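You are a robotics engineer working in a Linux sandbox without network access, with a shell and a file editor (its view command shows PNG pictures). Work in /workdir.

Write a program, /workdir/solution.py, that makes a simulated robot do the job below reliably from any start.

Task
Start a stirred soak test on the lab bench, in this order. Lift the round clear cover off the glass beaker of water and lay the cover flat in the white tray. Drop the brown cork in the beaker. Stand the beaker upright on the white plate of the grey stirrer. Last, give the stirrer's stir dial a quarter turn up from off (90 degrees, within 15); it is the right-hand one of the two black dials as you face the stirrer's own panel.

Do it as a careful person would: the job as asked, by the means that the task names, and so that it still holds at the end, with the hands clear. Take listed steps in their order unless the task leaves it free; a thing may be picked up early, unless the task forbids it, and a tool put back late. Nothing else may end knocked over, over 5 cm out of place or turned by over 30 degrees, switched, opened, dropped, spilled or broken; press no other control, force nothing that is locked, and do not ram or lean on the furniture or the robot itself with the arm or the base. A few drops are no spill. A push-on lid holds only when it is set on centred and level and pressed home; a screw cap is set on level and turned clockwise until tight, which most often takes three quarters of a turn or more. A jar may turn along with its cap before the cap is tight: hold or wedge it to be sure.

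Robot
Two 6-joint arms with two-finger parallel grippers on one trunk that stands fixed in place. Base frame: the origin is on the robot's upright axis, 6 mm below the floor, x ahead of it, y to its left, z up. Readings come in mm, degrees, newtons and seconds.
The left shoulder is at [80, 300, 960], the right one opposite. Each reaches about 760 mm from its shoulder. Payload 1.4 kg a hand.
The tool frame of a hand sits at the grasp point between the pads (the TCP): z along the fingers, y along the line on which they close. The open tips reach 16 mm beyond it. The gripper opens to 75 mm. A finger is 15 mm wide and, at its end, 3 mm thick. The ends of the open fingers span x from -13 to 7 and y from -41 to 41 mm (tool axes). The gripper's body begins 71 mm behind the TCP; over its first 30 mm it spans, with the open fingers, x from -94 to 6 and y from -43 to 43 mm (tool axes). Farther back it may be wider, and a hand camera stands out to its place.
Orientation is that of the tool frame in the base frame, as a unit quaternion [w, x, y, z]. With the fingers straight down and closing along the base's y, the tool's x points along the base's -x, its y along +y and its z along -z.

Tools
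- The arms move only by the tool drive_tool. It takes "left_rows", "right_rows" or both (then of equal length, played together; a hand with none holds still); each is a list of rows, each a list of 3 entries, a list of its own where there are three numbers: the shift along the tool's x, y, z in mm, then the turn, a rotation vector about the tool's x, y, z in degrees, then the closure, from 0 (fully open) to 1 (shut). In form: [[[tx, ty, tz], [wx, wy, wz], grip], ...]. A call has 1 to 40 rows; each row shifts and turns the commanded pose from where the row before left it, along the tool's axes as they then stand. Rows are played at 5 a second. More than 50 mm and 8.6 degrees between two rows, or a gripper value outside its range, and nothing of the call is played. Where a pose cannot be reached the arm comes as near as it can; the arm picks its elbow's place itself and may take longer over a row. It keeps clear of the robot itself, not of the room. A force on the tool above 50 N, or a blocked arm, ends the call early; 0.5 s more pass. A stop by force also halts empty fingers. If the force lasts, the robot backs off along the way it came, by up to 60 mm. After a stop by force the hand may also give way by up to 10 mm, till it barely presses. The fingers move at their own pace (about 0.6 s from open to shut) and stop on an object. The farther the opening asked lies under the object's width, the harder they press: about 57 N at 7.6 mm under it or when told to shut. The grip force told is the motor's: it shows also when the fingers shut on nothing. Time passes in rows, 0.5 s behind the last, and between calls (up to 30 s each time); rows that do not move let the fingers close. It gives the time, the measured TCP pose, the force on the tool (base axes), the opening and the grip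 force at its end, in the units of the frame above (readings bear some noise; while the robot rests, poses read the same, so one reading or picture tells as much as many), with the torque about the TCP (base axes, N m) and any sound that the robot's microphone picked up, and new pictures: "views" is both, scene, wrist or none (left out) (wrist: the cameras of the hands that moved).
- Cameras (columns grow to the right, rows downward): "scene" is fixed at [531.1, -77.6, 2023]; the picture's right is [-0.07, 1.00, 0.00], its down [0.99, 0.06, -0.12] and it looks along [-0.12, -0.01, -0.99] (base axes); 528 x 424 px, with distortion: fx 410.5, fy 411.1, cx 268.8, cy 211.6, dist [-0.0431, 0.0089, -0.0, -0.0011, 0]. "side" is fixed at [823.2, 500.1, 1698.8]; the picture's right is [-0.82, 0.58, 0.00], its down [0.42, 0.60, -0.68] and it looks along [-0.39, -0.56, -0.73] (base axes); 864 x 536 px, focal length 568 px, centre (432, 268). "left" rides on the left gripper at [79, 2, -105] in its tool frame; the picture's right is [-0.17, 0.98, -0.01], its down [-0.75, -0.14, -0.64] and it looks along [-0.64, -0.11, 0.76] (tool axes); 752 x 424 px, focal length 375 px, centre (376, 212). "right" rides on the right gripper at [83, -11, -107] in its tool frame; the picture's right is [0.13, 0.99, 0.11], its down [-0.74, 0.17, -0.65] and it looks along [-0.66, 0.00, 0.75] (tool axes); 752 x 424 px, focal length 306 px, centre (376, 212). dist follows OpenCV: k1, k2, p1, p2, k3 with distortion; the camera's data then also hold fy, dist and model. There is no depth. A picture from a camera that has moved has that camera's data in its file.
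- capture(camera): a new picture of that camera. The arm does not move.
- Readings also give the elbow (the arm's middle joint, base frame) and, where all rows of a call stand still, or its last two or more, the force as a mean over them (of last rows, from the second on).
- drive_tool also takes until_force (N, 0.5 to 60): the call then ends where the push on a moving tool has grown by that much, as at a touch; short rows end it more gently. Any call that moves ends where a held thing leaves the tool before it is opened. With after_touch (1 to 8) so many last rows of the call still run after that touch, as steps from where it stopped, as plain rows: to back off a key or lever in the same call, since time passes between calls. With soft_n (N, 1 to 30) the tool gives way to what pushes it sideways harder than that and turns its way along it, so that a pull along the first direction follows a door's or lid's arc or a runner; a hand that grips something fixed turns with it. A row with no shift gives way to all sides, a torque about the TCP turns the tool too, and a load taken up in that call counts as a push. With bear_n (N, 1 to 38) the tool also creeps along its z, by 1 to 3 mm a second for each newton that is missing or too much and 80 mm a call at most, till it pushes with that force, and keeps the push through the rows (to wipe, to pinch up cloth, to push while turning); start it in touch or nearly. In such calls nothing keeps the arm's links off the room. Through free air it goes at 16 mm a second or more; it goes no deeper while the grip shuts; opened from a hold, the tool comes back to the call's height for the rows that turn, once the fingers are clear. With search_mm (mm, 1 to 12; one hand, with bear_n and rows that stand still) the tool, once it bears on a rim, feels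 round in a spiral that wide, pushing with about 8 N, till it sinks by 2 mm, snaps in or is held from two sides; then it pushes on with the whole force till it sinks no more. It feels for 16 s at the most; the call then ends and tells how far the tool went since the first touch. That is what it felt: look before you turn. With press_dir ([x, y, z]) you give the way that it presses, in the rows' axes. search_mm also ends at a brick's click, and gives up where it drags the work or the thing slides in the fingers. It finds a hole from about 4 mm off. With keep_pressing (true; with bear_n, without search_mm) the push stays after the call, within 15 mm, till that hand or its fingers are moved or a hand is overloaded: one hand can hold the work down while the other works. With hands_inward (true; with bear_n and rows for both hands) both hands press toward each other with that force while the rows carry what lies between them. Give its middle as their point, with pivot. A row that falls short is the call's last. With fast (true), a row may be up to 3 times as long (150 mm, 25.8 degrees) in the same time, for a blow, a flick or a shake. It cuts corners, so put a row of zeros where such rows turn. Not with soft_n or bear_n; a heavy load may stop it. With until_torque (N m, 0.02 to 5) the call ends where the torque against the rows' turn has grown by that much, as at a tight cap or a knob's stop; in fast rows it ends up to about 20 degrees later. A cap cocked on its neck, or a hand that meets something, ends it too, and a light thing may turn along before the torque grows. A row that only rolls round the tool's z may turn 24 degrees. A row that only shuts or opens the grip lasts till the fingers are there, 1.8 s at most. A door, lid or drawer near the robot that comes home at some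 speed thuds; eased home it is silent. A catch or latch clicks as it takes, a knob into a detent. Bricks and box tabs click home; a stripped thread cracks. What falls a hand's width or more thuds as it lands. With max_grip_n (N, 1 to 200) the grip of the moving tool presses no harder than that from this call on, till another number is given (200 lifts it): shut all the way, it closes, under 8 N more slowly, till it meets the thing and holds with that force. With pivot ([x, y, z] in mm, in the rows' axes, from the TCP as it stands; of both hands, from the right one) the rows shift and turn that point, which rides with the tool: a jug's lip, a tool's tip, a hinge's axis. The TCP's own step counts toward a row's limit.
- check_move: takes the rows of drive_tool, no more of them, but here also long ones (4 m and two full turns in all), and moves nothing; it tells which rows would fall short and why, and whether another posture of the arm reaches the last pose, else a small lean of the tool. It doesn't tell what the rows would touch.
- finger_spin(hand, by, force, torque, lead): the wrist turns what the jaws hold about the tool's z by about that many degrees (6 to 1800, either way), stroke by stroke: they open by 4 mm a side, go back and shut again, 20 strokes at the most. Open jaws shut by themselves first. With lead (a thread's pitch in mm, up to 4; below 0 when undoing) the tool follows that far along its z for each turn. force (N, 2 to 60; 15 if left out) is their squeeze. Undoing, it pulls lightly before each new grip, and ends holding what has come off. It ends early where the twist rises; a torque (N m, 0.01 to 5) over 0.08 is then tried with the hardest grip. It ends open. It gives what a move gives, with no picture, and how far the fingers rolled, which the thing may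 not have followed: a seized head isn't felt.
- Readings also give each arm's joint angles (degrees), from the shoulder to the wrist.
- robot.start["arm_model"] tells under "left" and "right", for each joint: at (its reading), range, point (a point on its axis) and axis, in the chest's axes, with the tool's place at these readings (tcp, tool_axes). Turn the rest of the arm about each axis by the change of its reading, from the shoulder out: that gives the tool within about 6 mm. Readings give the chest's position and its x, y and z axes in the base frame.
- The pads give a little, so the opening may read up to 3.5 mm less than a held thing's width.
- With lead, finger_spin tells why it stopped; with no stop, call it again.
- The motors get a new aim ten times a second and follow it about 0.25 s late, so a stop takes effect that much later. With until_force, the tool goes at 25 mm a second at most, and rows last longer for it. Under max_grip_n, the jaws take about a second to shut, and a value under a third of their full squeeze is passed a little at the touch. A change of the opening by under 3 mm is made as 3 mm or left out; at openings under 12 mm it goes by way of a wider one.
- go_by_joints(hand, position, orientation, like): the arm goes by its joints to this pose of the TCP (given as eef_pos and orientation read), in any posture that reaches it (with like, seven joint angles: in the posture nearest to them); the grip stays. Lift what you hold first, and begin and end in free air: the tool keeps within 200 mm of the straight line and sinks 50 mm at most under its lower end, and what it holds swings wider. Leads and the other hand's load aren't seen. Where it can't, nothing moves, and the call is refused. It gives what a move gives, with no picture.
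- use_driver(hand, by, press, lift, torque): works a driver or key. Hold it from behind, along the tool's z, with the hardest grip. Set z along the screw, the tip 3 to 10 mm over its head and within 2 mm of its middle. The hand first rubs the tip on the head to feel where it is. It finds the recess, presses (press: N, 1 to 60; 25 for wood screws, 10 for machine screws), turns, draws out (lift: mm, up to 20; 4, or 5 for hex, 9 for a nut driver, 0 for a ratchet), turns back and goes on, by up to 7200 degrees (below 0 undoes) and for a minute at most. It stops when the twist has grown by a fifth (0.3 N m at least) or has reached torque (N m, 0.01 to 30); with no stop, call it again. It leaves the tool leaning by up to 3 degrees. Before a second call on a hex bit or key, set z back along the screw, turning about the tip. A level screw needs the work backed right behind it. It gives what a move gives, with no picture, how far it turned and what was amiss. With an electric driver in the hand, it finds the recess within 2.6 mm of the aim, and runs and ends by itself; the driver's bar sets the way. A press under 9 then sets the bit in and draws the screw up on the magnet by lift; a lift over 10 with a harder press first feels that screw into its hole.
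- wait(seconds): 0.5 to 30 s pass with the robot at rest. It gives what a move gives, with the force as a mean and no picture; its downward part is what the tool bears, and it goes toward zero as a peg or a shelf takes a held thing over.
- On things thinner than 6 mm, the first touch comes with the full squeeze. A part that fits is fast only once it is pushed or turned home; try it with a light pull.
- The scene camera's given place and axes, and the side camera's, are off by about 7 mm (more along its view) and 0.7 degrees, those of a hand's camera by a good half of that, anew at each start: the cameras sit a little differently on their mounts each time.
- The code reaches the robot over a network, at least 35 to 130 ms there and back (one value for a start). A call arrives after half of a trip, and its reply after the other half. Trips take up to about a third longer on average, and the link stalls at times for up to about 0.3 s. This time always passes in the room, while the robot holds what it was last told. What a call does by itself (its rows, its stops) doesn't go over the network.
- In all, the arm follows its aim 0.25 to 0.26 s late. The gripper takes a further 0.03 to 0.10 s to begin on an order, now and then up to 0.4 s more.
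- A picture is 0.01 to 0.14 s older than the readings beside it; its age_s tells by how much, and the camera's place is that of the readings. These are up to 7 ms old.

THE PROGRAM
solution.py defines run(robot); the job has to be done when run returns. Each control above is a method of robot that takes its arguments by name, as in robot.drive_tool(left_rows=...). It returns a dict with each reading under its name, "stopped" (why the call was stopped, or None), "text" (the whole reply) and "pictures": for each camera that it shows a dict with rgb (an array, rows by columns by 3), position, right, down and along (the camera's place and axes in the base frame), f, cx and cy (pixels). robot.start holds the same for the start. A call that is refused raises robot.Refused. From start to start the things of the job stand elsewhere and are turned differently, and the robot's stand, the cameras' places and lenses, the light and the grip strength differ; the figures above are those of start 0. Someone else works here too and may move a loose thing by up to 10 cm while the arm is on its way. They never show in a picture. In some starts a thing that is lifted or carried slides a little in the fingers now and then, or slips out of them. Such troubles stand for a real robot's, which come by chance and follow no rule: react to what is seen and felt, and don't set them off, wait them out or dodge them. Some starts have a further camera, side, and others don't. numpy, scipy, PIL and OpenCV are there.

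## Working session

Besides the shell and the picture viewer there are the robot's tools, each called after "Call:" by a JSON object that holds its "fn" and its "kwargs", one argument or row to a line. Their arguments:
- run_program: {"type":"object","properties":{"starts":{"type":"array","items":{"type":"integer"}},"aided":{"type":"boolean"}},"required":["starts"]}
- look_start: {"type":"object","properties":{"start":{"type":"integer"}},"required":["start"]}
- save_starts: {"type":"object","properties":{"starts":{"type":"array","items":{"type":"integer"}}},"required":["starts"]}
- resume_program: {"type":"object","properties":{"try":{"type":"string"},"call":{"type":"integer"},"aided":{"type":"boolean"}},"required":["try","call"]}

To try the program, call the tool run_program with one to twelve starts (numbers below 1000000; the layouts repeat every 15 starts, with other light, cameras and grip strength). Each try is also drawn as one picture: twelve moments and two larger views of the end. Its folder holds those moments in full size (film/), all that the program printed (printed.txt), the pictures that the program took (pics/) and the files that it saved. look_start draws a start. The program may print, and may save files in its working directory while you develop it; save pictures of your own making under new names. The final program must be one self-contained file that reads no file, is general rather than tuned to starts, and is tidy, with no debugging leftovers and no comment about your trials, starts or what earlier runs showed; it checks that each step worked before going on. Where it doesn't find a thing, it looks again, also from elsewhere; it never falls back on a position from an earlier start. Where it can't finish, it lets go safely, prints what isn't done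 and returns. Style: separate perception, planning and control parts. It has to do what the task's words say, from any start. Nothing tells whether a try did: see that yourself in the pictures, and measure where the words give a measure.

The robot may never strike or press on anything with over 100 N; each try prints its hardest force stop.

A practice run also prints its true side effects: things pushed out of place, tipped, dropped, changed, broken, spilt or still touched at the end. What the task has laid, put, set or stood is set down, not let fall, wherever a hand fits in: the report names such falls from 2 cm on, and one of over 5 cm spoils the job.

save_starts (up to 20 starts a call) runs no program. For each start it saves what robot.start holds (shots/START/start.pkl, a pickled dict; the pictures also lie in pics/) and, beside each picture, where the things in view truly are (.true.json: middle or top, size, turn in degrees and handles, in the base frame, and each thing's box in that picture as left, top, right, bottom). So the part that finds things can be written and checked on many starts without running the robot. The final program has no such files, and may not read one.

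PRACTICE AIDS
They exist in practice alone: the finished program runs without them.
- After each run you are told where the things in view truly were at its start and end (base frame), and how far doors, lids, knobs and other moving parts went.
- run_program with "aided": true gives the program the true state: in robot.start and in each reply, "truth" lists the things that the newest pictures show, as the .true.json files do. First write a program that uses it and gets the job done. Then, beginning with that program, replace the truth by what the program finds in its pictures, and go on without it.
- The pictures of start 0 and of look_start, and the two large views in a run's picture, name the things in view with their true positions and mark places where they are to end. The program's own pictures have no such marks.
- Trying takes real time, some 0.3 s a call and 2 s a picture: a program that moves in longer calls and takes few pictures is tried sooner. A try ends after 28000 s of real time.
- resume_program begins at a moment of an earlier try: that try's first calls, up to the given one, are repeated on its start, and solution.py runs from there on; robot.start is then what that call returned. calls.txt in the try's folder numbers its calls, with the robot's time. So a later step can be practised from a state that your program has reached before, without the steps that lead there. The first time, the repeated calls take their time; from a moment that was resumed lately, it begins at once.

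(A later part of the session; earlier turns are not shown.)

```bash
cd /workdir && cat src/c_world.py
```

```text
# ======================================================================================================
# Perception: the things' shapes, and what is known of where they are
# ======================================================================================================

DARK, PALE, PLAIN = ("light", -1), ("light", 1), ("light", 0)
YELLOW, BLUE, BROWN = ("yellow", 1), ("yellow", -1), ("red", 1)

# Nominal sizes. Each thing's true scale is measured in the pictures.
BENCH_HEIGHT, PLATE_HEIGHT, PLATE_WIDTH = 880.0, 100.0, 175.0
BEAKER_RADIUS, BEAKER_HEIGHT, WATER_RADIUS, WATER_LEVEL = 35.0, 95.0, 32.8, 19.5
COVER_RADIUS, COVER_THICKNESS = 45.0, 4.6
CORK_RADIUS, CORK_LENGTH = 11.8, 44.0
TRAY_FLOOR, TRAY_RIM, TRAY_HEIGHT = 4.0, 7.5, 29.5
KNOB_DEPTH, BAR_DEPTH, BAR_WIDTH = 12.6, 24.6, 7.6
BEVEL = 0.5  # rounded edges show this far inside a thing's size

# The stirrer's frame lies on the bench under the plate's middle, x away from the panel.
# A dial's frame has z out of the panel and x toward the off mark.
HOUSING_SIDE = np.array([[-150.7, 99, 9.3], [-138.9, 99, 86.0], [118.3, 99, 84.5], [118.3, 99, 9.3]])
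HOUSING = Solid(HOUSING_SIDE, HOUSING_SIDE * [1, -1, 1])
PLATE = Solid(oblong(PLATE_WIDTH - 1, PLATE_WIDTH - 1, 93.3), oblong(PLATE_WIDTH + 1, PLATE_WIDTH + 1, 98.7), PALE)
STIR_SEAT, HEAT_SEAT = (Pose([-147.9, side, 48.0], spin(LEFT * -81.4)) for side in (-45.2, 45.2))
KNOB = Solid(circle(16.7, 0, 24), circle(15.8, KNOB_DEPTH, 24), DARK)
BAR = Solid(oblong(30.7, BAR_WIDTH, KNOB_DEPTH), oblong(30.7, BAR_WIDTH, BAR_DEPTH), DARK, "last sides")
POINTER = Solid(oblong(10.4, 2.8, BAR_DEPTH) + 10.1 * AHEAD, oblong(10.4, 2.8, BAR_DEPTH + 0.2) + 10.1 * AHEAD, PALE)
BENCH = Solid(oblong(1000, 4000, -900) + 500 * AHEAD, oblong(1000, 4000) + 500 * AHEAD, shown="")
BENCH_EDGE = [Solid(*[[[0, y, 0], [3000, y, 0], [3000, y, -1]] for y in (start, start + 50)], shown="sides", clear=True)
              for start in range(-400, 400, 50)]
COVER = [Solid(circle(COVER_RADIUS - BEVEL, 0.2), circle(COVER_RADIUS - BEVEL, COVER_THICKNESS - 0.2), tone)
         for tone in (YELLOW, PLAIN)]
GLASS = Solid(circle(BEAKER_RADIUS - BEVEL, 1), circle(BEAKER_RADIUS - BEVEL, BEAKER_HEIGHT - BEVEL))
CORK = Solid(circle(CORK_RADIUS, BEVEL - CORK_LENGTH / 2, 24), circle(CORK_RADIUS, CORK_LENGTH / 2 - BEVEL, 24),
             BROWN).placed(Pose(R=spin(LEFT * 90)))

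# Sections of a finger in the tool frame: z, the x of its two flanks, and the y of its pad and its back when shut.
FINGER_SECTIONS = [(14.0, 7.0, -5.8, 0.1, 2.8), (-12.5, 7.0, -28.2, 0.8, 7.4), (-44.0, 7.0, -50.3, 1.6, 20.4),
                   (-52.0, 7.0, -70.0, 3.0, 24.0), (-68.0, 7.0, -85.0, 3.0, 24.0)]
GRIPPER_BODY = Solid(oblong(100, 86, -58) - 44 * AHEAD, oblong(100, 86, -101) - 44 * AHEAD, shown="")
FULL_OPENING, TIP_REACH = 75.0, 16.0
SHOULDER_BOARD = Solid(oblong(255, 870, 835) + 68 * AHEAD, oblong(255, 870, 885) + 68 * AHEAD)


def read_pose(reply, hand):
    return Pose(reply[f"{hand}_eef_pos"], Rotation.from_quat(np.roll(reply[f"{hand}_orientation"], -1)).as_matrix())


def sheet(ring, tone):
    """A flat patch whose whole border shows."""
    return Solid(ring - 0.1 * UP, ring, tone, "first last", clear=True)


def tray_rim(length, width):
    """The edges of the pale rim round a tray's opening, as (ring, tone). A glaring bench may be paler still."""
    outer = oblong(length + 2 * TRAY_RIM, width + 2 * TRAY_RIM, 0, 14)
    return [(oblong(length, width, 0, 7), DARK), (outer, PALE), (outer, PLAIN)]


def gripper_solids(opening):
    solids = [GRIPPER_BODY]
    for side in (1, -1):
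        rings = [np.array([[x, side * (opening / 2 + y), z] for x, y in ((near, pad), (near, back), (far, back), (far, pad))])
                 for z, near, far, pad, back in FINGER_SECTIONS]
        solids += [Solid(a, b, DARK, shown) for a, b, shown in zip(rings, rings[1:], ("first sides", "sides", "", ""))]
    return solids


# For the groups of the belief: how far off a guess from a picture may be, and how little is known without one.
SPREADS = {"room": ([0, 0.015], [15, 0.08]),
           "stirrer": ([5, 5, 2.5], [99, 99, 30]),
           "edge": ([2, 2, 0.5], [99, 99, 30]),
           "tray": ([10, 10, 3, 20, 20, 0], [99, 99, 30, 20, 20, 2]),
           "beaker": ([5, 5, 0, 0, 0, 0], [99, 99, 0, 0, 0, 0]),
           "cover": ([5, 5, 0, 0, 0, 0], [99, 99, 0, 0, 0, 0]),
           "cork": ([5, 5, 0, 0, 0, 12], [99, 99, 0.4, 0, 0, 40])}


class World:
    """The things' places and sizes and the errors of the cameras and arms, as one belief.

    A loose thing has a pose on its holder: the bench, the plate, the tray, the beaker's rim or a hand.
    In a hand, its numbers tell how it has slid since it was taken.
    Methods that take a belief answer for that one instead of the present one.
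    """

    LOOSE = ("beaker", "cover", "cork")
    PLAY = [0.7] * 3 + [0.15] * 3  # the error of the tool's pose that is each posture's own

    def __init__(self, start):
        self.kinematics = {hand: Kinematics(start["arm_model"][hand], np.array(start["chest position"])) for hand in HANDS}
        self.mounts = {hand: read_pose(start, hand).inverse() @ Picture(start["pictures"][hand]).pose for hand in HANDS}
        self.angles, self.opening, self.holder, self.taken, self.clutter = {}, {}, {}, {}, None
        self.belief = Belief()
        self.belief.set("room", [0.0, 1.0], SPREADS["room"][1])
        self.belief.set("dial", [0.0], 0.0)
        self.belief.set("sizes", [1.0, 1.0, 1.0, WATER_LEVEL], [0.012, 0.012, 0.025, 1.5])
        for camera in ("scene", "side"):
            self.belief.set(camera, np.zeros(6), [4, 4, 10, 0.5, 0.5, 0.5])
        for hand in HANDS:
            self.belief.set(f"{hand} mount", np.zeros(6), [2, 2, 5, 0.3, 0.3, 0.3])
            self.belief.set(f"{hand} joints", np.zeros(6), [0.55, 0.25, 0.35, 2.2, 1.3, 2.2])
            self.belief.set(f"{hand} base", np.zeros(3), [9, 5, 3])
            self.belief.set(f"{hand} play", np.zeros(6), self.PLAY)
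        self.read(start)

    def read(self, reply):
        """Take in the robot's readings. The tool's pose gives the joint angles more finely than they are told."""
        for hand in HANDS:
            angles = self.kinematics[hand].inverse(read_pose(reply, hand))
            if angles is None:
                angles = np.array(reply[f"{hand}_joint angles"])[self.kinematics[hand].used]
            self.belief.fade(f"{hand} play", np.exp(-norm(angles - self.angles.get(hand, angles)) / 40), self.PLAY)
            self.angles[hand], self.opening[hand] = angles, reply[f"{hand}_opening"]

    def things(self):
        return [name for name, holder in self.holder.items() if holder != "beaker" or holder in self.holder]

    def stack(self, name):
        """A thing and the cover on it."""
        return [name] + ["cover"] * (name == self.holder.get("cover") == "beaker")

    def groups(self, name):
        """The groups of the belief that a thing's or a hand's place depends on."""
        if name in HANDS:
            return [f"{name} joints", f"{name} base", f"{name} play"]
        if name in self.LOOSE:
            holder = self.holder[name]
            return [name, "sizes", "room"] + (self.groups(holder) if holder in HANDS + self.LOOSE else [])
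        return ["room", "stirrer", "dial"] if name in ("stirrer", "dial") else ["room", name]

    def scale(self, name="stirrer", belief=None):
        belief = belief or self.belief
        return belief["room"][1] * (belief["sizes"][self.LOOSE.index(name)] if name in self.LOOSE else 1.0)

    def seat(self, holder, belief=None):
        """The frame that the things on a holder are placed in."""
        belief = belief or self.belief
        if holder in HANDS:
            return self.tool(holder, belief=belief)
        if holder == "beaker":
            return self.pose(holder, belief).advanced(BEAKER_HEIGHT * self.scale(holder, belief))
        floor, scale = belief["room"]
        return Pose(UP * (floor + scale * (BENCH_HEIGHT + {"bench": 0.0, "tray": TRAY_FLOOR, "plate": PLATE_HEIGHT}[holder])))

    def level(self, holder="bench"):
        return self.seat(holder).p[2]

    def pose(self, name, belief=None):
        belief = belief or self.belief
        seat, values = self.seat(self.holder[name], belief), belief[name]
        if self.holder[name] in HANDS:
            return seat.nudged(values) @ self.taken[name]
        return seat.nudged(values if name in self.LOOSE else [values[0], values[1], 0, 0, 0, values[2]])

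    def dial(self):
        """The stir dial's frame, turned as the dial is."""
        return self.pose("stirrer") @ Pose(STIR_SEAT.p * self.scale(), STIR_SEAT.R @ spin(-UP * self.belief["dial"]))

    def middle(self, holder):
        """The middle of the plate or of the tray's floor."""
        return self.pose("stirrer" if holder == "plate" else holder).p * FLAT + self.level(holder) * UP

    def load(self, hand):
        """The thing that a hand holds, if any."""
        return next((name for name, holder in self.holder.items() if holder == hand), None)

    def hold(self, hand):
        """The pose of a hand's load in the tool frame."""
        return self.tool(hand).inverse() @ self.pose(self.load(hand)) if self.load(hand) else Pose()

    def lens(self, hand):
        """The pose of a hand's camera in the tool frame."""
        return self.mounts[hand].nudged(self.belief[f"{hand} mount"])

    def tool(self, hand, angles=None, belief=None):
        """Where the tool truly is when the motors read these angles."""
        belief = belief or self.belief
        angles = self.angles[hand] if angles is None else angles
        pose = self.kinematics[hand].forward(angles + belief[f"{hand} joints"]) + belief[f"{hand} base"]
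        return pose.nudged(belief[f"{hand} play"])

    def motor_angles(self, hand, pose):
        """The readings at which the tool is truly at a pose; None if it is too far."""
        play = Pose().nudged(self.belief[f"{hand} play"])
        angles = self.kinematics[hand].inverse(pose @ play.inverse() + -self.belief[f"{hand} base"])
        return None if angles is None else angles - self.belief[f"{hand} joints"]

    def put(self, name, holder, place, spread):
        """Note that a loose thing now rests on a holder, at or under a place."""
        self.holder[name] = holder
        self.belief.set(name, [*self.seat(holder).local(place)[:2], 0, 0, 0, 0], [spread, spread, 0, 0, 0, 0])

    def take(self, name, hand):
        """Note that a hand has shut on a thing, which settles a little between the pads."""
        self.taken[name] = self.tool(hand).inverse() @ self.pose(name)
        self.holder[name] = hand
        self.belief.set(name, np.zeros(6), self.freedom(name, 2.0))

    def freedom(self, name, distance):
        """The spreads with which a thing may have shifted on its holder by about this distance."""
        if self.holder[name] in HANDS:
            return {"beaker": [distance, 1, distance, 2, min(distance, 15), 2], "cover": [2, 1, 2, 2, 2, 2],
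                    "cork": [distance, 2, distance, 15, 15, 8]}[name]
        turning = 2.0 * distance * (name == "cork")
        return {"stirrer": [distance, distance, distance / 3],
                "tray": [distance, distance, distance / 2, 0, 0, 0]}.get(name, [distance, distance, 0, 0, 0, turning])

    def bears(self, holder, places):
        """Which places lie over the plate, over the tray or over the bare bench."""
        sizes = {"plate": ("stirrer", PLATE_WIDTH * self.scale())}
        if "tray" in self.holder:
            sizes["tray"] = "tray", self.belief["tray"][3:5]
        over = {key: np.all(np.abs(self.pose(name).local(places)[..., :2]) < size / 2, -1) for key, (name, size) in sizes.items()}
        return over[holder] if holder in over else ~np.any(list(over.values()), 0)

    def possible(self, name, belief):
        """Whether a thing can be where a belief has it: what a hand holds lies between the pads."""
        if self.holder.get(name) not in HANDS:
            return True
        pads = self.seat(self.holder[name], belief)(np.linspace(-10, TIP_REACH, 4)[:, None] * UP)
        return self.solids(name, belief)[0].distance(pads).min() < 12

    def solids(self, name, belief=None):
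        belief = belief or self.belief
        pose, scale = self.pose("stirrer" if name == "dial" else name, belief), self.scale(name, belief)
        if name in ("stirrer", "dial"):
            parts = [part.placed(STIR_SEAT @ Pose(R=spin(-UP * belief["dial"]))) for part in (BAR, POINTER)]
            if name == "stirrer":
                parts = [HOUSING, PLATE, *(part.placed(HEAT_SEAT) for part in (KNOB, BAR, POINTER)), KNOB.placed(STIR_SEAT), *parts]
        elif name == "beaker":
            parts = [GLASS, sheet(circle(WATER_RADIUS, belief["sizes"][3]), BLUE)]
        elif name == "tray":
            (length, width, height), scale = belief[name][3:], 1.0
            parts = [sheet(ring + height * UP, tone) for ring, tone in tray_rim(length, width)]
            parts.append(Solid(*(oblong(length + TRAY_RIM, width + TRAY_RIM, z, 10) for z in (0, height - 3)), DARK, "first",
                               clear=self.holder.get("cover") in ("tray", *HANDS)))
        elif name == "edge":
            parts = [BENCH, *BENCH_EDGE]
        else:
            parts = COVER if name == "cover" else [CORK]
        return [part.placed(pose, scale) for part in parts]


class View:
    """One picture, with the robot as it stood when the picture was taken."""

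    def __init__(self, world, source, data):
        self.world, self.source, self.picture = world, source, Picture(data)
        self.angles = dict(world.angles)
        self.free = np.ones(self.picture.rgb.shape[:2], np.uint8)
        if source in HANDS:
            self.mount = world.kinematics[source].forward(self.angles[source]).inverse() @ self.picture.pose
            self.gripper = gripper_solids(world.opening[source])
            self.free[self.silhouette(self.solids(world.belief, source), 5)] = 0
        camera = self.camera(world.belief)
        for hand in set(HANDS) - {source}:
            centres, radii = arm_balls(world, hand, self.angles[hand], world.opening[hand])
            for pixel, radius, depth in zip(self.picture.project(camera, centres), radii, camera.local(centres)[:, 2]):
                if depth > 100:
                    cv2.circle(self.free, pixel.astype(int).tolist(), int((radius + 12) * self.picture.focal[0] / depth), 0, -1)

    @property
    def screens(self):
        """The things that can hide one another."""
        return self.world.things() + [self.source] * (self.source in HANDS)

    def camera(self, belief):
        if self.source in HANDS:
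            tool = self.world.tool(self.source, self.angles[self.source], belief)
            return (tool @ self.mount).nudged(belief[f"{self.source} mount"])
        return self.picture.pose.nudged(belief[self.source])

    def groups(self, names):
        own = [f"{self.source} mount", *self.world.groups(self.source)] if self.source in HANDS else [self.source]
        return own + [group for name in names for group in self.world.groups(name)]

    def solids(self, belief, name):
        if name == self.source:
            tool = self.world.tool(name, self.angles[name], belief)
            return [solid.placed(tool) for solid in self.gripper]
        return self.world.solids(name, belief)

    def shows(self, name, pixels):
        """Which pixels of a thing lie in the picture, clear of the robot and of a cork afloat in it."""
        column, row = np.clip(pixels, 0, self.picture.size - 1).astype(int).T
        clear = (self.free[row, column] > 0) | (name == self.source)
        if name == "beaker" and "cork" not in self.world.holder:
            clear &= self.picture.brown[row, column] == 0
        return np.all((pixels > 3) & (pixels < self.picture.size - 4), 1) & clear

    def sees(self, belief, name):
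        """Whether most of a thing lies in the picture, clear of the robot and the stirrer."""
        camera, points = self.camera(belief), self.solids(belief, name)[0].points
        seen = self.shows(name, self.picture.project(camera, points)) & (camera.local(points)[:, 2] > 10)
        if name != "stirrer":
            seen &= ~self.solids(belief, "stirrer")[0].hides(camera.p, points)
        return seen.mean() > 0.6

    def silhouette(self, solids, margin=0):
        """The pixels that some solids cover, with a margin round them."""
        mask, camera = np.zeros(self.picture.rgb.shape[:2], np.uint8), self.camera(self.world.belief)
        for solid in solids:
            corners = np.rint(self.picture.project(camera, solid.points)).astype(np.int32)
            cv2.fillConvexPoly(mask, cv2.convexHull(corners), 1)
        return cv2.dilate(mask, np.ones((2 * margin + 1,) * 2, np.uint8)) > 0


def hand_balls(opening):
    """Balls that wrap the fingers and the gripper's body, in the tool frame."""
    sections = np.array(FINGER_SECTIONS)
    sections[0, 0] = TIP_REACH - 1
    shares = np.linspace(0, len(sections) - 1, 9)
    sections = np.column_stack([np.interp(shares, np.arange(len(sections)), column) for column in sections.T])
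    points = [[x, side * (opening / 2 + back), z] for z, near, far, _, back in sections
              for x in np.linspace(near, far, 4) for side in (1, -1)]
    points += [[x, y, z] for x in np.linspace(-94, 6, 5) for y in (-43, 0, 43) for z in (-71, -101)]
    return np.array(points), np.ones(len(points))


UPPER_ARM, WRIST_ON = slice(6), slice(12, None)  # among an arm's balls


def arm_balls(world, hand, angles, opening):
    """Centres and radii of balls that wrap an arm, from its shoulder to its hand and that hand's camera."""
    kinematics, tool = world.kinematics[hand], world.tool(hand, angles)
    links = kinematics.links(angles + world.belief[f"{hand} joints"])
    _, shoulder, elbow, wrist, motor, _ = (link(point) + world.belief[f"{hand} base"]
                                           for link, point in zip(links, kinematics.points))
    centres, radii = hand_balls(opening)
    camera, hub = tool(world.lens(hand).advanced(-12).p), tool(kinematics.wrist)
    neck = hub + 42 * tool.R[:, 2]
    rods = [(shoulder, elbow, 45, 6), (elbow, wrist, 42, 7), (wrist, hub, 42, 3), (hub, motor, 42, 2), (hub, neck, 34, 3),
            (neck, camera, 7, 8), (camera, camera, 15, 1)]
    return (np.vstack([np.linspace(start, end, count) for start, end, _, count in rods] + [tool(centres)]),
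            np.concatenate([np.full(count, radius) for _, _, radius, count in rods] + [radii]))
```

```bash
cd /workdir && cat src/e_plan.py
```

```text
# ======================================================================================================
# Planning: grasps, and ways to them that keep clear of things
# ======================================================================================================

HOME = np.array([0.0, -25.0, 88.0, 82.0, 90.0, 0.0])
CLUTTER_HEIGHT, TRAVEL_HEIGHT = 180.0, 240.0
TOUCH = 1000.0
PINCH_OPENING, LAY_OPENING, CORK_OPENING, DIAL_OPENING = 26.0, 16.0, 64.0, 26.0
CORK_FINGERS = hand_balls(CORK_OPENING)[0][:16]

# On its way to the poses, the hand halts at each of the stops to look.
Plan = namedtuple("Plan", "cost hand stops poses")


class Setback(Exception):
    """A step didn't go as planned."""


def posture(world, hand, pose):
    """Motor angles for a pose, short of the joints' limits and of a straight elbow; None if there are none."""
    angles, limits = world.motor_angles(hand, pose), world.kinematics[hand].limits
    if angles is None or np.any(angles < limits[:, 0] + 3) or np.any(angles > limits[:, 1] - 3) or angles[2] < 30:
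        return None
    return angles


def azimuth(world, hand, point):
    return bearing(point - world.kinematics[hand].base)


def strain(world, hand, point):
    """The cost of having to reach a far point later on."""
    return max(norm(FLAT * (point - world.kinematics[hand].base)) - 620, 0) / 2


def hulls(world):
    """Convex bodies that wrap the robot's trunk and the things, each with its name."""
    yield "trunk", SHOULDER_BOARD
    for name in world.things():
        if name == "tray":
            length, width, height = world.belief[name][3:]
            inner, outer = oblong(length, width), oblong(length + 2 * TRAY_RIM, width + 2 * TRAY_RIM)
            for side in range(4):
                wall = np.array([inner[side - 1], outer[side - 1], outer[side], inner[side]])
                yield name, Solid(wall, wall + height * UP).placed(world.pose(name))
        elif name == "stirrer":
            yield from zip(["stirrer"] * 6 + ["dial"], world.solids(name))
        else:
            yield name, world.solids(name)[0]


def clearance(points, centres, radii):
    """How far each point is from the nearest of some balls."""
    return np.min(np.linalg.norm(points[:, None] - centres, axis=2) - radii, axis=1)


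class Surroundings:
    """What an arm and its load have to keep clear of. The other arm waits at home."""

    def __init__(self, world, hand, opening=None, ignored=()):
        self.world, self.hand = world, hand
        self.opening = world.opening[hand] if opening is None else opening
        solids = [(world.holder.get(name) == hand, solid) for name, solid in hulls(world) if name not in ignored]
        self.planes = [solid.planes for held, solid in solids if not held]
        self.load = world.tool(hand).local(np.vstack([np.zeros((0, 3))] + [solid.points[::4] for held, solid in solids if held]))
        self.upright = world.hold(hand).R[:, 2] if world.load(hand) == "beaker" else None
        other, = set(HANDS) - {hand}
        self.other_arm = arm_balls(world, other, HOME, FULL_OPENING)

    def cost(self, angles, least_margin=2.0):
        """Nothing for a posture with room to spare, and over TOUCH for one that touches something or tips the beaker."""
        world = self.world
        centres, radii = arm_balls(world, self.hand, angles, self.opening)
        tool = world.tool(self.hand, angles)
        centres, radii = np.vstack([centres, tool(self.load)]), np.r_[radii, np.zeros(len(self.load))]
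        to_arms = clearance(centres, *self.other_arm) - 20
        to_arms[WRIST_ON] = np.minimum(to_arms, clearance(centres, centres[UPPER_ARM], radii[UPPER_ARM]))[WRIST_ON]
        gaps = np.array([(centres @ normals.T - offsets).max(1) for normals, offsets in self.planes] + [to_arms]) - radii
        margins = np.clip(0.2 * (TIP_REACH - tool.local(centres)[:, 2]), least_margin, 25)
        cost = 60 * np.sum(np.maximum(1 - gaps / margins, 0).max(1) ** 2) + TOUCH * (gaps.min() < 0)
        if self.upright is not None:
            cost += TOUCH * (tool.R[2] @ self.upright < np.cos(np.radians(20)))
        if world.clutter is not None:
            beside = sample(world.clutter, TopView.cells(centres)[None])[0]
            gap = np.min(np.maximum(beside, centres[:, 2] - world.level() - CLUTTER_HEIGHT) - radii)
            cost += 0.5 * max(25 - gap, 0)
        return cost


def choose(world, plans, task, opening=None, ignored=()):
    """The cheapest plan that is in reach and touches nothing, counting its tightest pass."""
    surroundings = {hand: Surroundings(world, hand, opening, ignored) for hand in HANDS}
    chosen = Plan(np.inf, None, None, None)
    for plan in sorted(plans, key=lambda plan: plan.cost):
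        if plan.cost >= chosen.cost:
            break
        poses = plan.poses + plan.stops
        postures = list(takewhile(lambda angles: angles is not None, (posture(world, plan.hand, pose) for pose in poses)))
        if len(postures) == len(poses):
            tightest = max(surroundings[plan.hand].cost(angles) for angles in postures)
            cost = plan.cost + tightest + max(0.0, 50 - min(angles[2] for angles in postures))
            if tightest < TOUCH and cost < chosen.cost:
                chosen = plan._replace(cost=cost)
    if chosen.hand is None:
        raise Setback(f"no hand has the reach and the room to {task}")
    return chosen


def sweep(kinematics, waypoints, stride=25.0, swing=5.5):
    """Postures along straight lines in joint space, no farther apart at the tool than a stride and a swing."""
    path = []
    for start, end in zip(waypoints, waypoints[1:]):
        poses = [kinematics.forward(angles) for angles in np.linspace(start, end, 5)]
        steps = [a.inverse() @ b for a, b in zip(poses, poses[1:])]
        count = 1 + int(4 * max(max(norm(step.p) / stride, norm(spin_of(step.R)) / swing) for step in steps))
        path.extend(np.linspace(start, end, count + 1)[1:])
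    return path


def raised(world, hand, angles):
    """A list of the posture, if any, that holds the tool as these angles do but above the things on the bench."""
    tool = world.tool(hand, angles)
    lift, inward = max(world.level() + TRAVEL_HEIGHT - tool.p[2], 0) * UP, -heading(azimuth(world, hand, tool.p))
    options = [posture(world, hand, tool + (lift + back * inward)) for back in range(0, 200, 20)]
    return [option for option in options if option is not None][:1]


def route(world, hand, goal):
    """Postures that lead to a goal, directly or by a detour above the bench."""
    start, surroundings = world.angles[hand], Surroundings(world, hand)
    detours = product(([], raised(world, hand, start)), ([], [HOME]), ([], raised(world, hand, goal)))
    paths = [sweep(world.kinematics[hand], [start, *sum(detour, []), goal]) for detour in detours]
    costs, path = min((([1 + surroundings.cost(angles, 25.0) for angles in path], path) for path in paths), key=lambda way: sum(way[0]))
    if max(costs[2:], default=0) > TOUCH:
        raise Setback(f"the {hand} arm has no clear way")
    return path


def line(world, hand, poses, stride):
    """Postures that take the tool along straight lines through poses."""
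    path, poses = [], [world.tool(hand), *poses]
    for start, end in zip(poses, poses[1:]):
        count = 1 + int(max(norm(end.p - start.p) / stride, norm(spin_of(start.R.T @ end.R)) / 4))
        path += [world.motor_angles(hand, start.toward(end, share)) for share in np.linspace(0, 1, count + 1)[1:]]
    if any(angles is None for angles in path):
        raise Setback(f"the {hand} arm can't reach along a line")
    return path


def plan_vantage(world, point, hands=HANDS, distance=330.0):
    """A pose above the bench from which a hand's camera sees a point, past the fingers."""
    plans = []
    for hand, pitch, away, swerve in product(hands, range(80, 20, -5), (0, 40, 80, 140, 200), (0, 20, -20)):
        axes = tool_axes(azimuth(world, hand, point) + swerve, pitch)
        sight = spin(LEFT * -22)[:, 2] * (distance + away)
        pose = Pose(point - axes @ (world.lens(hand).p + sight), axes)
        if pose.p[2] > world.level() + 150 and norm(FLAT * (pose.p - world.kinematics[hand].base)) > 190:
            plans.append(Plan((80 - pitch) / 2 + away / 8 + abs(swerve) / 3, hand, [pose], [pose + -30 * UP]))
    return choose(world, plans, "look at the bench", FULL_OPENING)


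def plan_retreat(world, hand):
    """A short way up for a hand with a load; for an empty one, back from whatever it is at."""
    tool = world.tool(hand)
    ways = [(0, 30), (20, 30)] if world.load(hand) else [(60, 10), (45, 25), (25, 45), (0, 50)]
    plans = [Plan(10 * rank, hand, [], [tool.advanced(-back) + up * UP]) for rank, (back, up) in enumerate(ways)]
    return choose(world, plans, "draw back")


def plan_pinch(world):
    """Pinch the cover's overhang between level fingers, and lift it."""
    cover, scale = world.pose("cover"), world.scale("cover")
    middle = world.pose("beaker").p * FLAT + (cover.p[2] + COVER_THICKNESS * scale / 2 + 0.5) * UP
    standoff, plans = BEAKER_RADIUS * world.scale("beaker") + 2.0 + TIP_REACH, []
    for hand, swerve, pitch, roll in product(HANDS, range(-60, 61, 10), (0, 3, 6, 9, 12), (90, -90)):
        pinch = Pose(middle, tool_axes(azimuth(world, hand, middle) + swerve, pitch, roll)).advanced(-standoff)
        bite = COVER_RADIUS * scale - norm(FLAT * (pinch.advanced(TIP_REACH).p - cover.p))
        cost = abs(swerve) / 4 + 2 * pitch + strain(world, hand, world.middle("tray")) + 10 * max(6 - bite, 0)
        plans.append(Plan(cost, hand, [pinch.advanced(-45) + 55 * UP, pinch.advanced(-25)], [pinch, pinch + 40 * UP]))
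    return choose(world, plans, "pinch the cover", PINCH_OPENING, ("cover", "beaker"))


def plan_lay(world):
    """Bring the cover's far edge to the tray's floor, lower its near edge on a finger, and slip away."""
    hand, floor, plans = world.holder["cover"], world.middle("tray"), []
    radius, held = COVER_RADIUS * world.scale("cover"), world.tool(hand).local(world.solids("cover")[0].points)
    for swerve, roll, pitch in product(range(-50, 51, 10), (90, -90), (22, 26, 30)):
        yaw = azimuth(world, hand, floor) + swerve
        axes = tool_axes(yaw, pitch, roll)
        rim = held @ axes.T
        middle = rim.mean(0) * FLAT + rim[:, 2].min() * UP - radius * (1 - np.cos(np.radians(pitch))) * heading(yaw)
        touch = Pose(floor - middle, axes)
        tip = touch([0, -np.sign(axes[2, 1]) * LAY_OPENING / 2, TIP_REACH])
        for steeper, height in ((20, 10), (20, 16), (10, 22)):
            drop = max(tip[2] - floor[2] - height, 0)
            lowered = touch.swung(steeper * heading(yaw + 90), tip) + -drop * (UP + 0.25 * heading(yaw))
            cost = abs(swerve) / 4 + pitch + height + abs(roll - np.sign(world.tool(hand).R[2, 1]) * 90)
            plans.append(Plan(cost, hand, [touch + 70 * UP], [touch, lowered, lowered.advanced(-40)]))
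    return choose(world, plans, "lay the cover in the tray", LAY_OPENING, ("cover",))


def fingers_above(pose, height):
    """A pose, raised if need be till the fingers, opened for the cork, are above a height."""
    return pose + max(height - pose(CORK_FINGERS)[:, 2].min(), 0) * UP


def plan_cork_grasp(world):
    """Take the lying cork, best by its ends or its sides, with the fingertips just above the bench."""
    cork, floor, plans = world.pose("cork"), world.level(world.holder["cork"]), []
    for hand, swerve, pitch, roll in product(HANDS, range(-90, 91, 6), range(5, 100, 5), (0, 12, -12)):
        axes = tool_axes(azimuth(world, hand, cork.p) + swerve, pitch, roll)
        off_axis = abs(wrapped(bearing(axes[:, 1]) - bearing(cork.R[:, 0]), 180))
        askew = min(off_axis, 90 - off_axis) / 35
        if askew < 1:
            grasp = fingers_above(Pose(cork.p - axes @ [-1.0, 0.0, 9.0], axes), floor + 3.0)
            stops = [grasp.advanced(-60) + 30 * UP, grasp.advanced(-28)]
            stops = [stop + max(floor + 20 - stop(world.lens(hand).p)[2], 0) * UP for stop in stops]
            cost = abs(pitch - 65) / 3 + abs(swerve) / 6 + abs(roll) + 40 * askew ** 2 + strain(world, hand, world.pose("beaker").p) / 2
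            plans.append(Plan(cost, hand, stops, [grasp, grasp + 25 * UP, stops[0]]))
    return choose(world, plans, "take the cork", CORK_OPENING, ("cork",))


def plan_drop(world):
    """Hold the cork over the middle of the beaker's mouth, with the fingers free to open above the rim."""
    hand, mouth, plans = world.holder["cork"], world.seat("beaker").p, []
    for swerve, pitch, roll, gap in product((0, 15, -15), range(-10, 60, 5), (0, 45, -45), (12, 20, 30)):
        axes = tool_axes(azimuth(world, hand, mouth) + swerve, pitch, roll)
        release = fingers_above(Pose(mouth - axes @ world.hold(hand).p, axes), mouth[2] + gap)
        away = release.advanced(-50) + 20 * UP
        cost = abs(swerve) / 3 + abs(pitch - 45) / 4 + abs(roll) / 3 + gap
        plans.append(Plan(cost, hand, [away], [release, release + 10 * UP, away]))
    return choose(world, plans, "hold the cork over the beaker", CORK_OPENING, ("cork",))


def stands(world, hand, hold, place, leeway):
    """Costs and poses of a hand that stand the beaker, held at a pose in the tool frame, at a place or a little short of it."""
    yaw = azimuth(world, hand, place)
    for swerve, nearer in product((0, 15, -15, 30, -30), range(0, leeway + 1, 8)):
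        turn = spin(UP * (yaw + swerve - bearing(hold.R[2])))
        yield abs(swerve) / 4 + nearer / 2, Pose(place - nearer * heading(yaw), turn) @ hold.inverse()


def plan_beaker_grasp(world, place):
    """Grip the beaker's body from the side, high up, such that the same hand can stand it at a place.

    The fingertips go past its middle as far as its width allows.
    """
    beaker, scale, plans = world.pose("beaker"), world.scale("beaker"), []
    depth = np.interp(FULL_OPENING - 2 * BEAKER_RADIUS * scale, [-1.0, 0.5, 3.0], [-4.0, 3.0, 12.0])
    surroundings = {hand: Surroundings(world, hand, FULL_OPENING, ("beaker",)) for hand in HANDS}
    for hand, swerve, pitch, below in product(HANDS, range(-40, 41, 10), range(1, 32, 3), (20, 13)):
        axes = tool_axes(azimuth(world, hand, beaker.p) + swerve, pitch)
        grasp = Pose(beaker.p + (BEAKER_HEIGHT * scale - below) * UP, axes).advanced(depth - TIP_REACH)
        angles = posture(world, hand, grasp)
        if angles is not None and surroundings[hand].cost(angles) < TOUCH:
            stops = [grasp.advanced(-70) + 35 * UP, grasp.advanced(-22 - depth)]
            cost = abs(swerve) / 4 + abs(pitch - 18) / 2 + 20 - below
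            plans += [Plan(cost + more, hand, stops, [grasp, stand + 25 * UP, stand, grasp + 25 * UP])
                      for more, stand in stands(world, hand, grasp.inverse() @ beaker, place, 24)]
    return choose(world, plans, "carry the beaker", FULL_OPENING, ("beaker",))


def plan_set_down(world, place):
    hand = world.holder["beaker"]
    plans = [Plan(cost, hand, [stand + 25 * UP], [stand, stand.advanced(-70)])
             for cost, stand in stands(world, hand, world.hold(hand), place, 40)]
    return choose(world, plans, "set the beaker down", FULL_OPENING, ("beaker",))


def can_carry(world, place):
    try:
        plan_beaker_grasp(world, place)
    except Setback:
        return False
    return True


def plan_relay(world):
    """A clear spot on the bench that the beaker can be carried to, and from there on to the plate."""
    beaker, plate = world.pose("beaker"), world.middle("plate")
    base = min((arm.base for arm in world.kinematics.values()), key=lambda point: norm(point - plate))
    spots = beaker.p + np.array(list(product(range(-160, 161, 20), range(-160, 161, 20), [0])))
    room = np.minimum(world.pose("edge").local(spots)[:, 0], sample(world.clutter, TopView.cells(spots)[None])[0])
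    for name, solid in hulls(world):
        if name not in ("edge", "beaker"):
            room = np.minimum(room, solid.distance(spots + 20 * UP))
    costs = np.linalg.norm(spots - base, axis=1) + 0.3 * np.linalg.norm(spots - beaker.p, axis=1) - 2 * np.minimum(room, 80)
    for spot in [spots[index] for index in np.argsort(costs) if room[index] > BEAKER_RADIUS + 18][:12]:
        afterward = copy.copy(world)
        afterward.belief = world.belief.shifted(world.belief.slots["beaker"][:3], spot - beaker.p)
        if can_carry(afterward, plate) and can_carry(world, spot):
            return spot
    raise Setback("no hand has the reach and the room to carry the beaker")


def plan_dial(world, angle):
    """Grip the stir dial's bar and swing the hand round the dial's axis until the dial stands at an angle."""
    dial, scale, plans = world.dial(), world.scale(), []
    turn = (world.belief["dial"][0] - angle) * dial.R[:, 2]
    for hand, flip, tilt in product(HANDS, (0, 180), range(-40, 51, 10)):
        axes = dial.R @ spin(UP * flip) @ spin(LEFT * (180 + tilt))
        corner = 7.5 * abs(np.sin(np.radians(tilt)))
        grasp = Pose(dial.advanced(KNOB_DEPTH * scale + 2.0 + corner).p, axes).advanced(-TIP_REACH)
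        poses = [grasp.swung(share * turn, dial.p) for share in np.linspace(0, 1, 5)]
        stops = [grasp.advanced(-60) + 20 * UP, grasp.advanced(-25)]
        plans.append(Plan(abs(tilt) / 4 + strain(world, hand, dial.p) / 2, hand, stops, poses + [poses[-1].advanced(-50)]))
    return choose(world, plans, "turn the stir dial", DIAL_OPENING, ("dial",))
```

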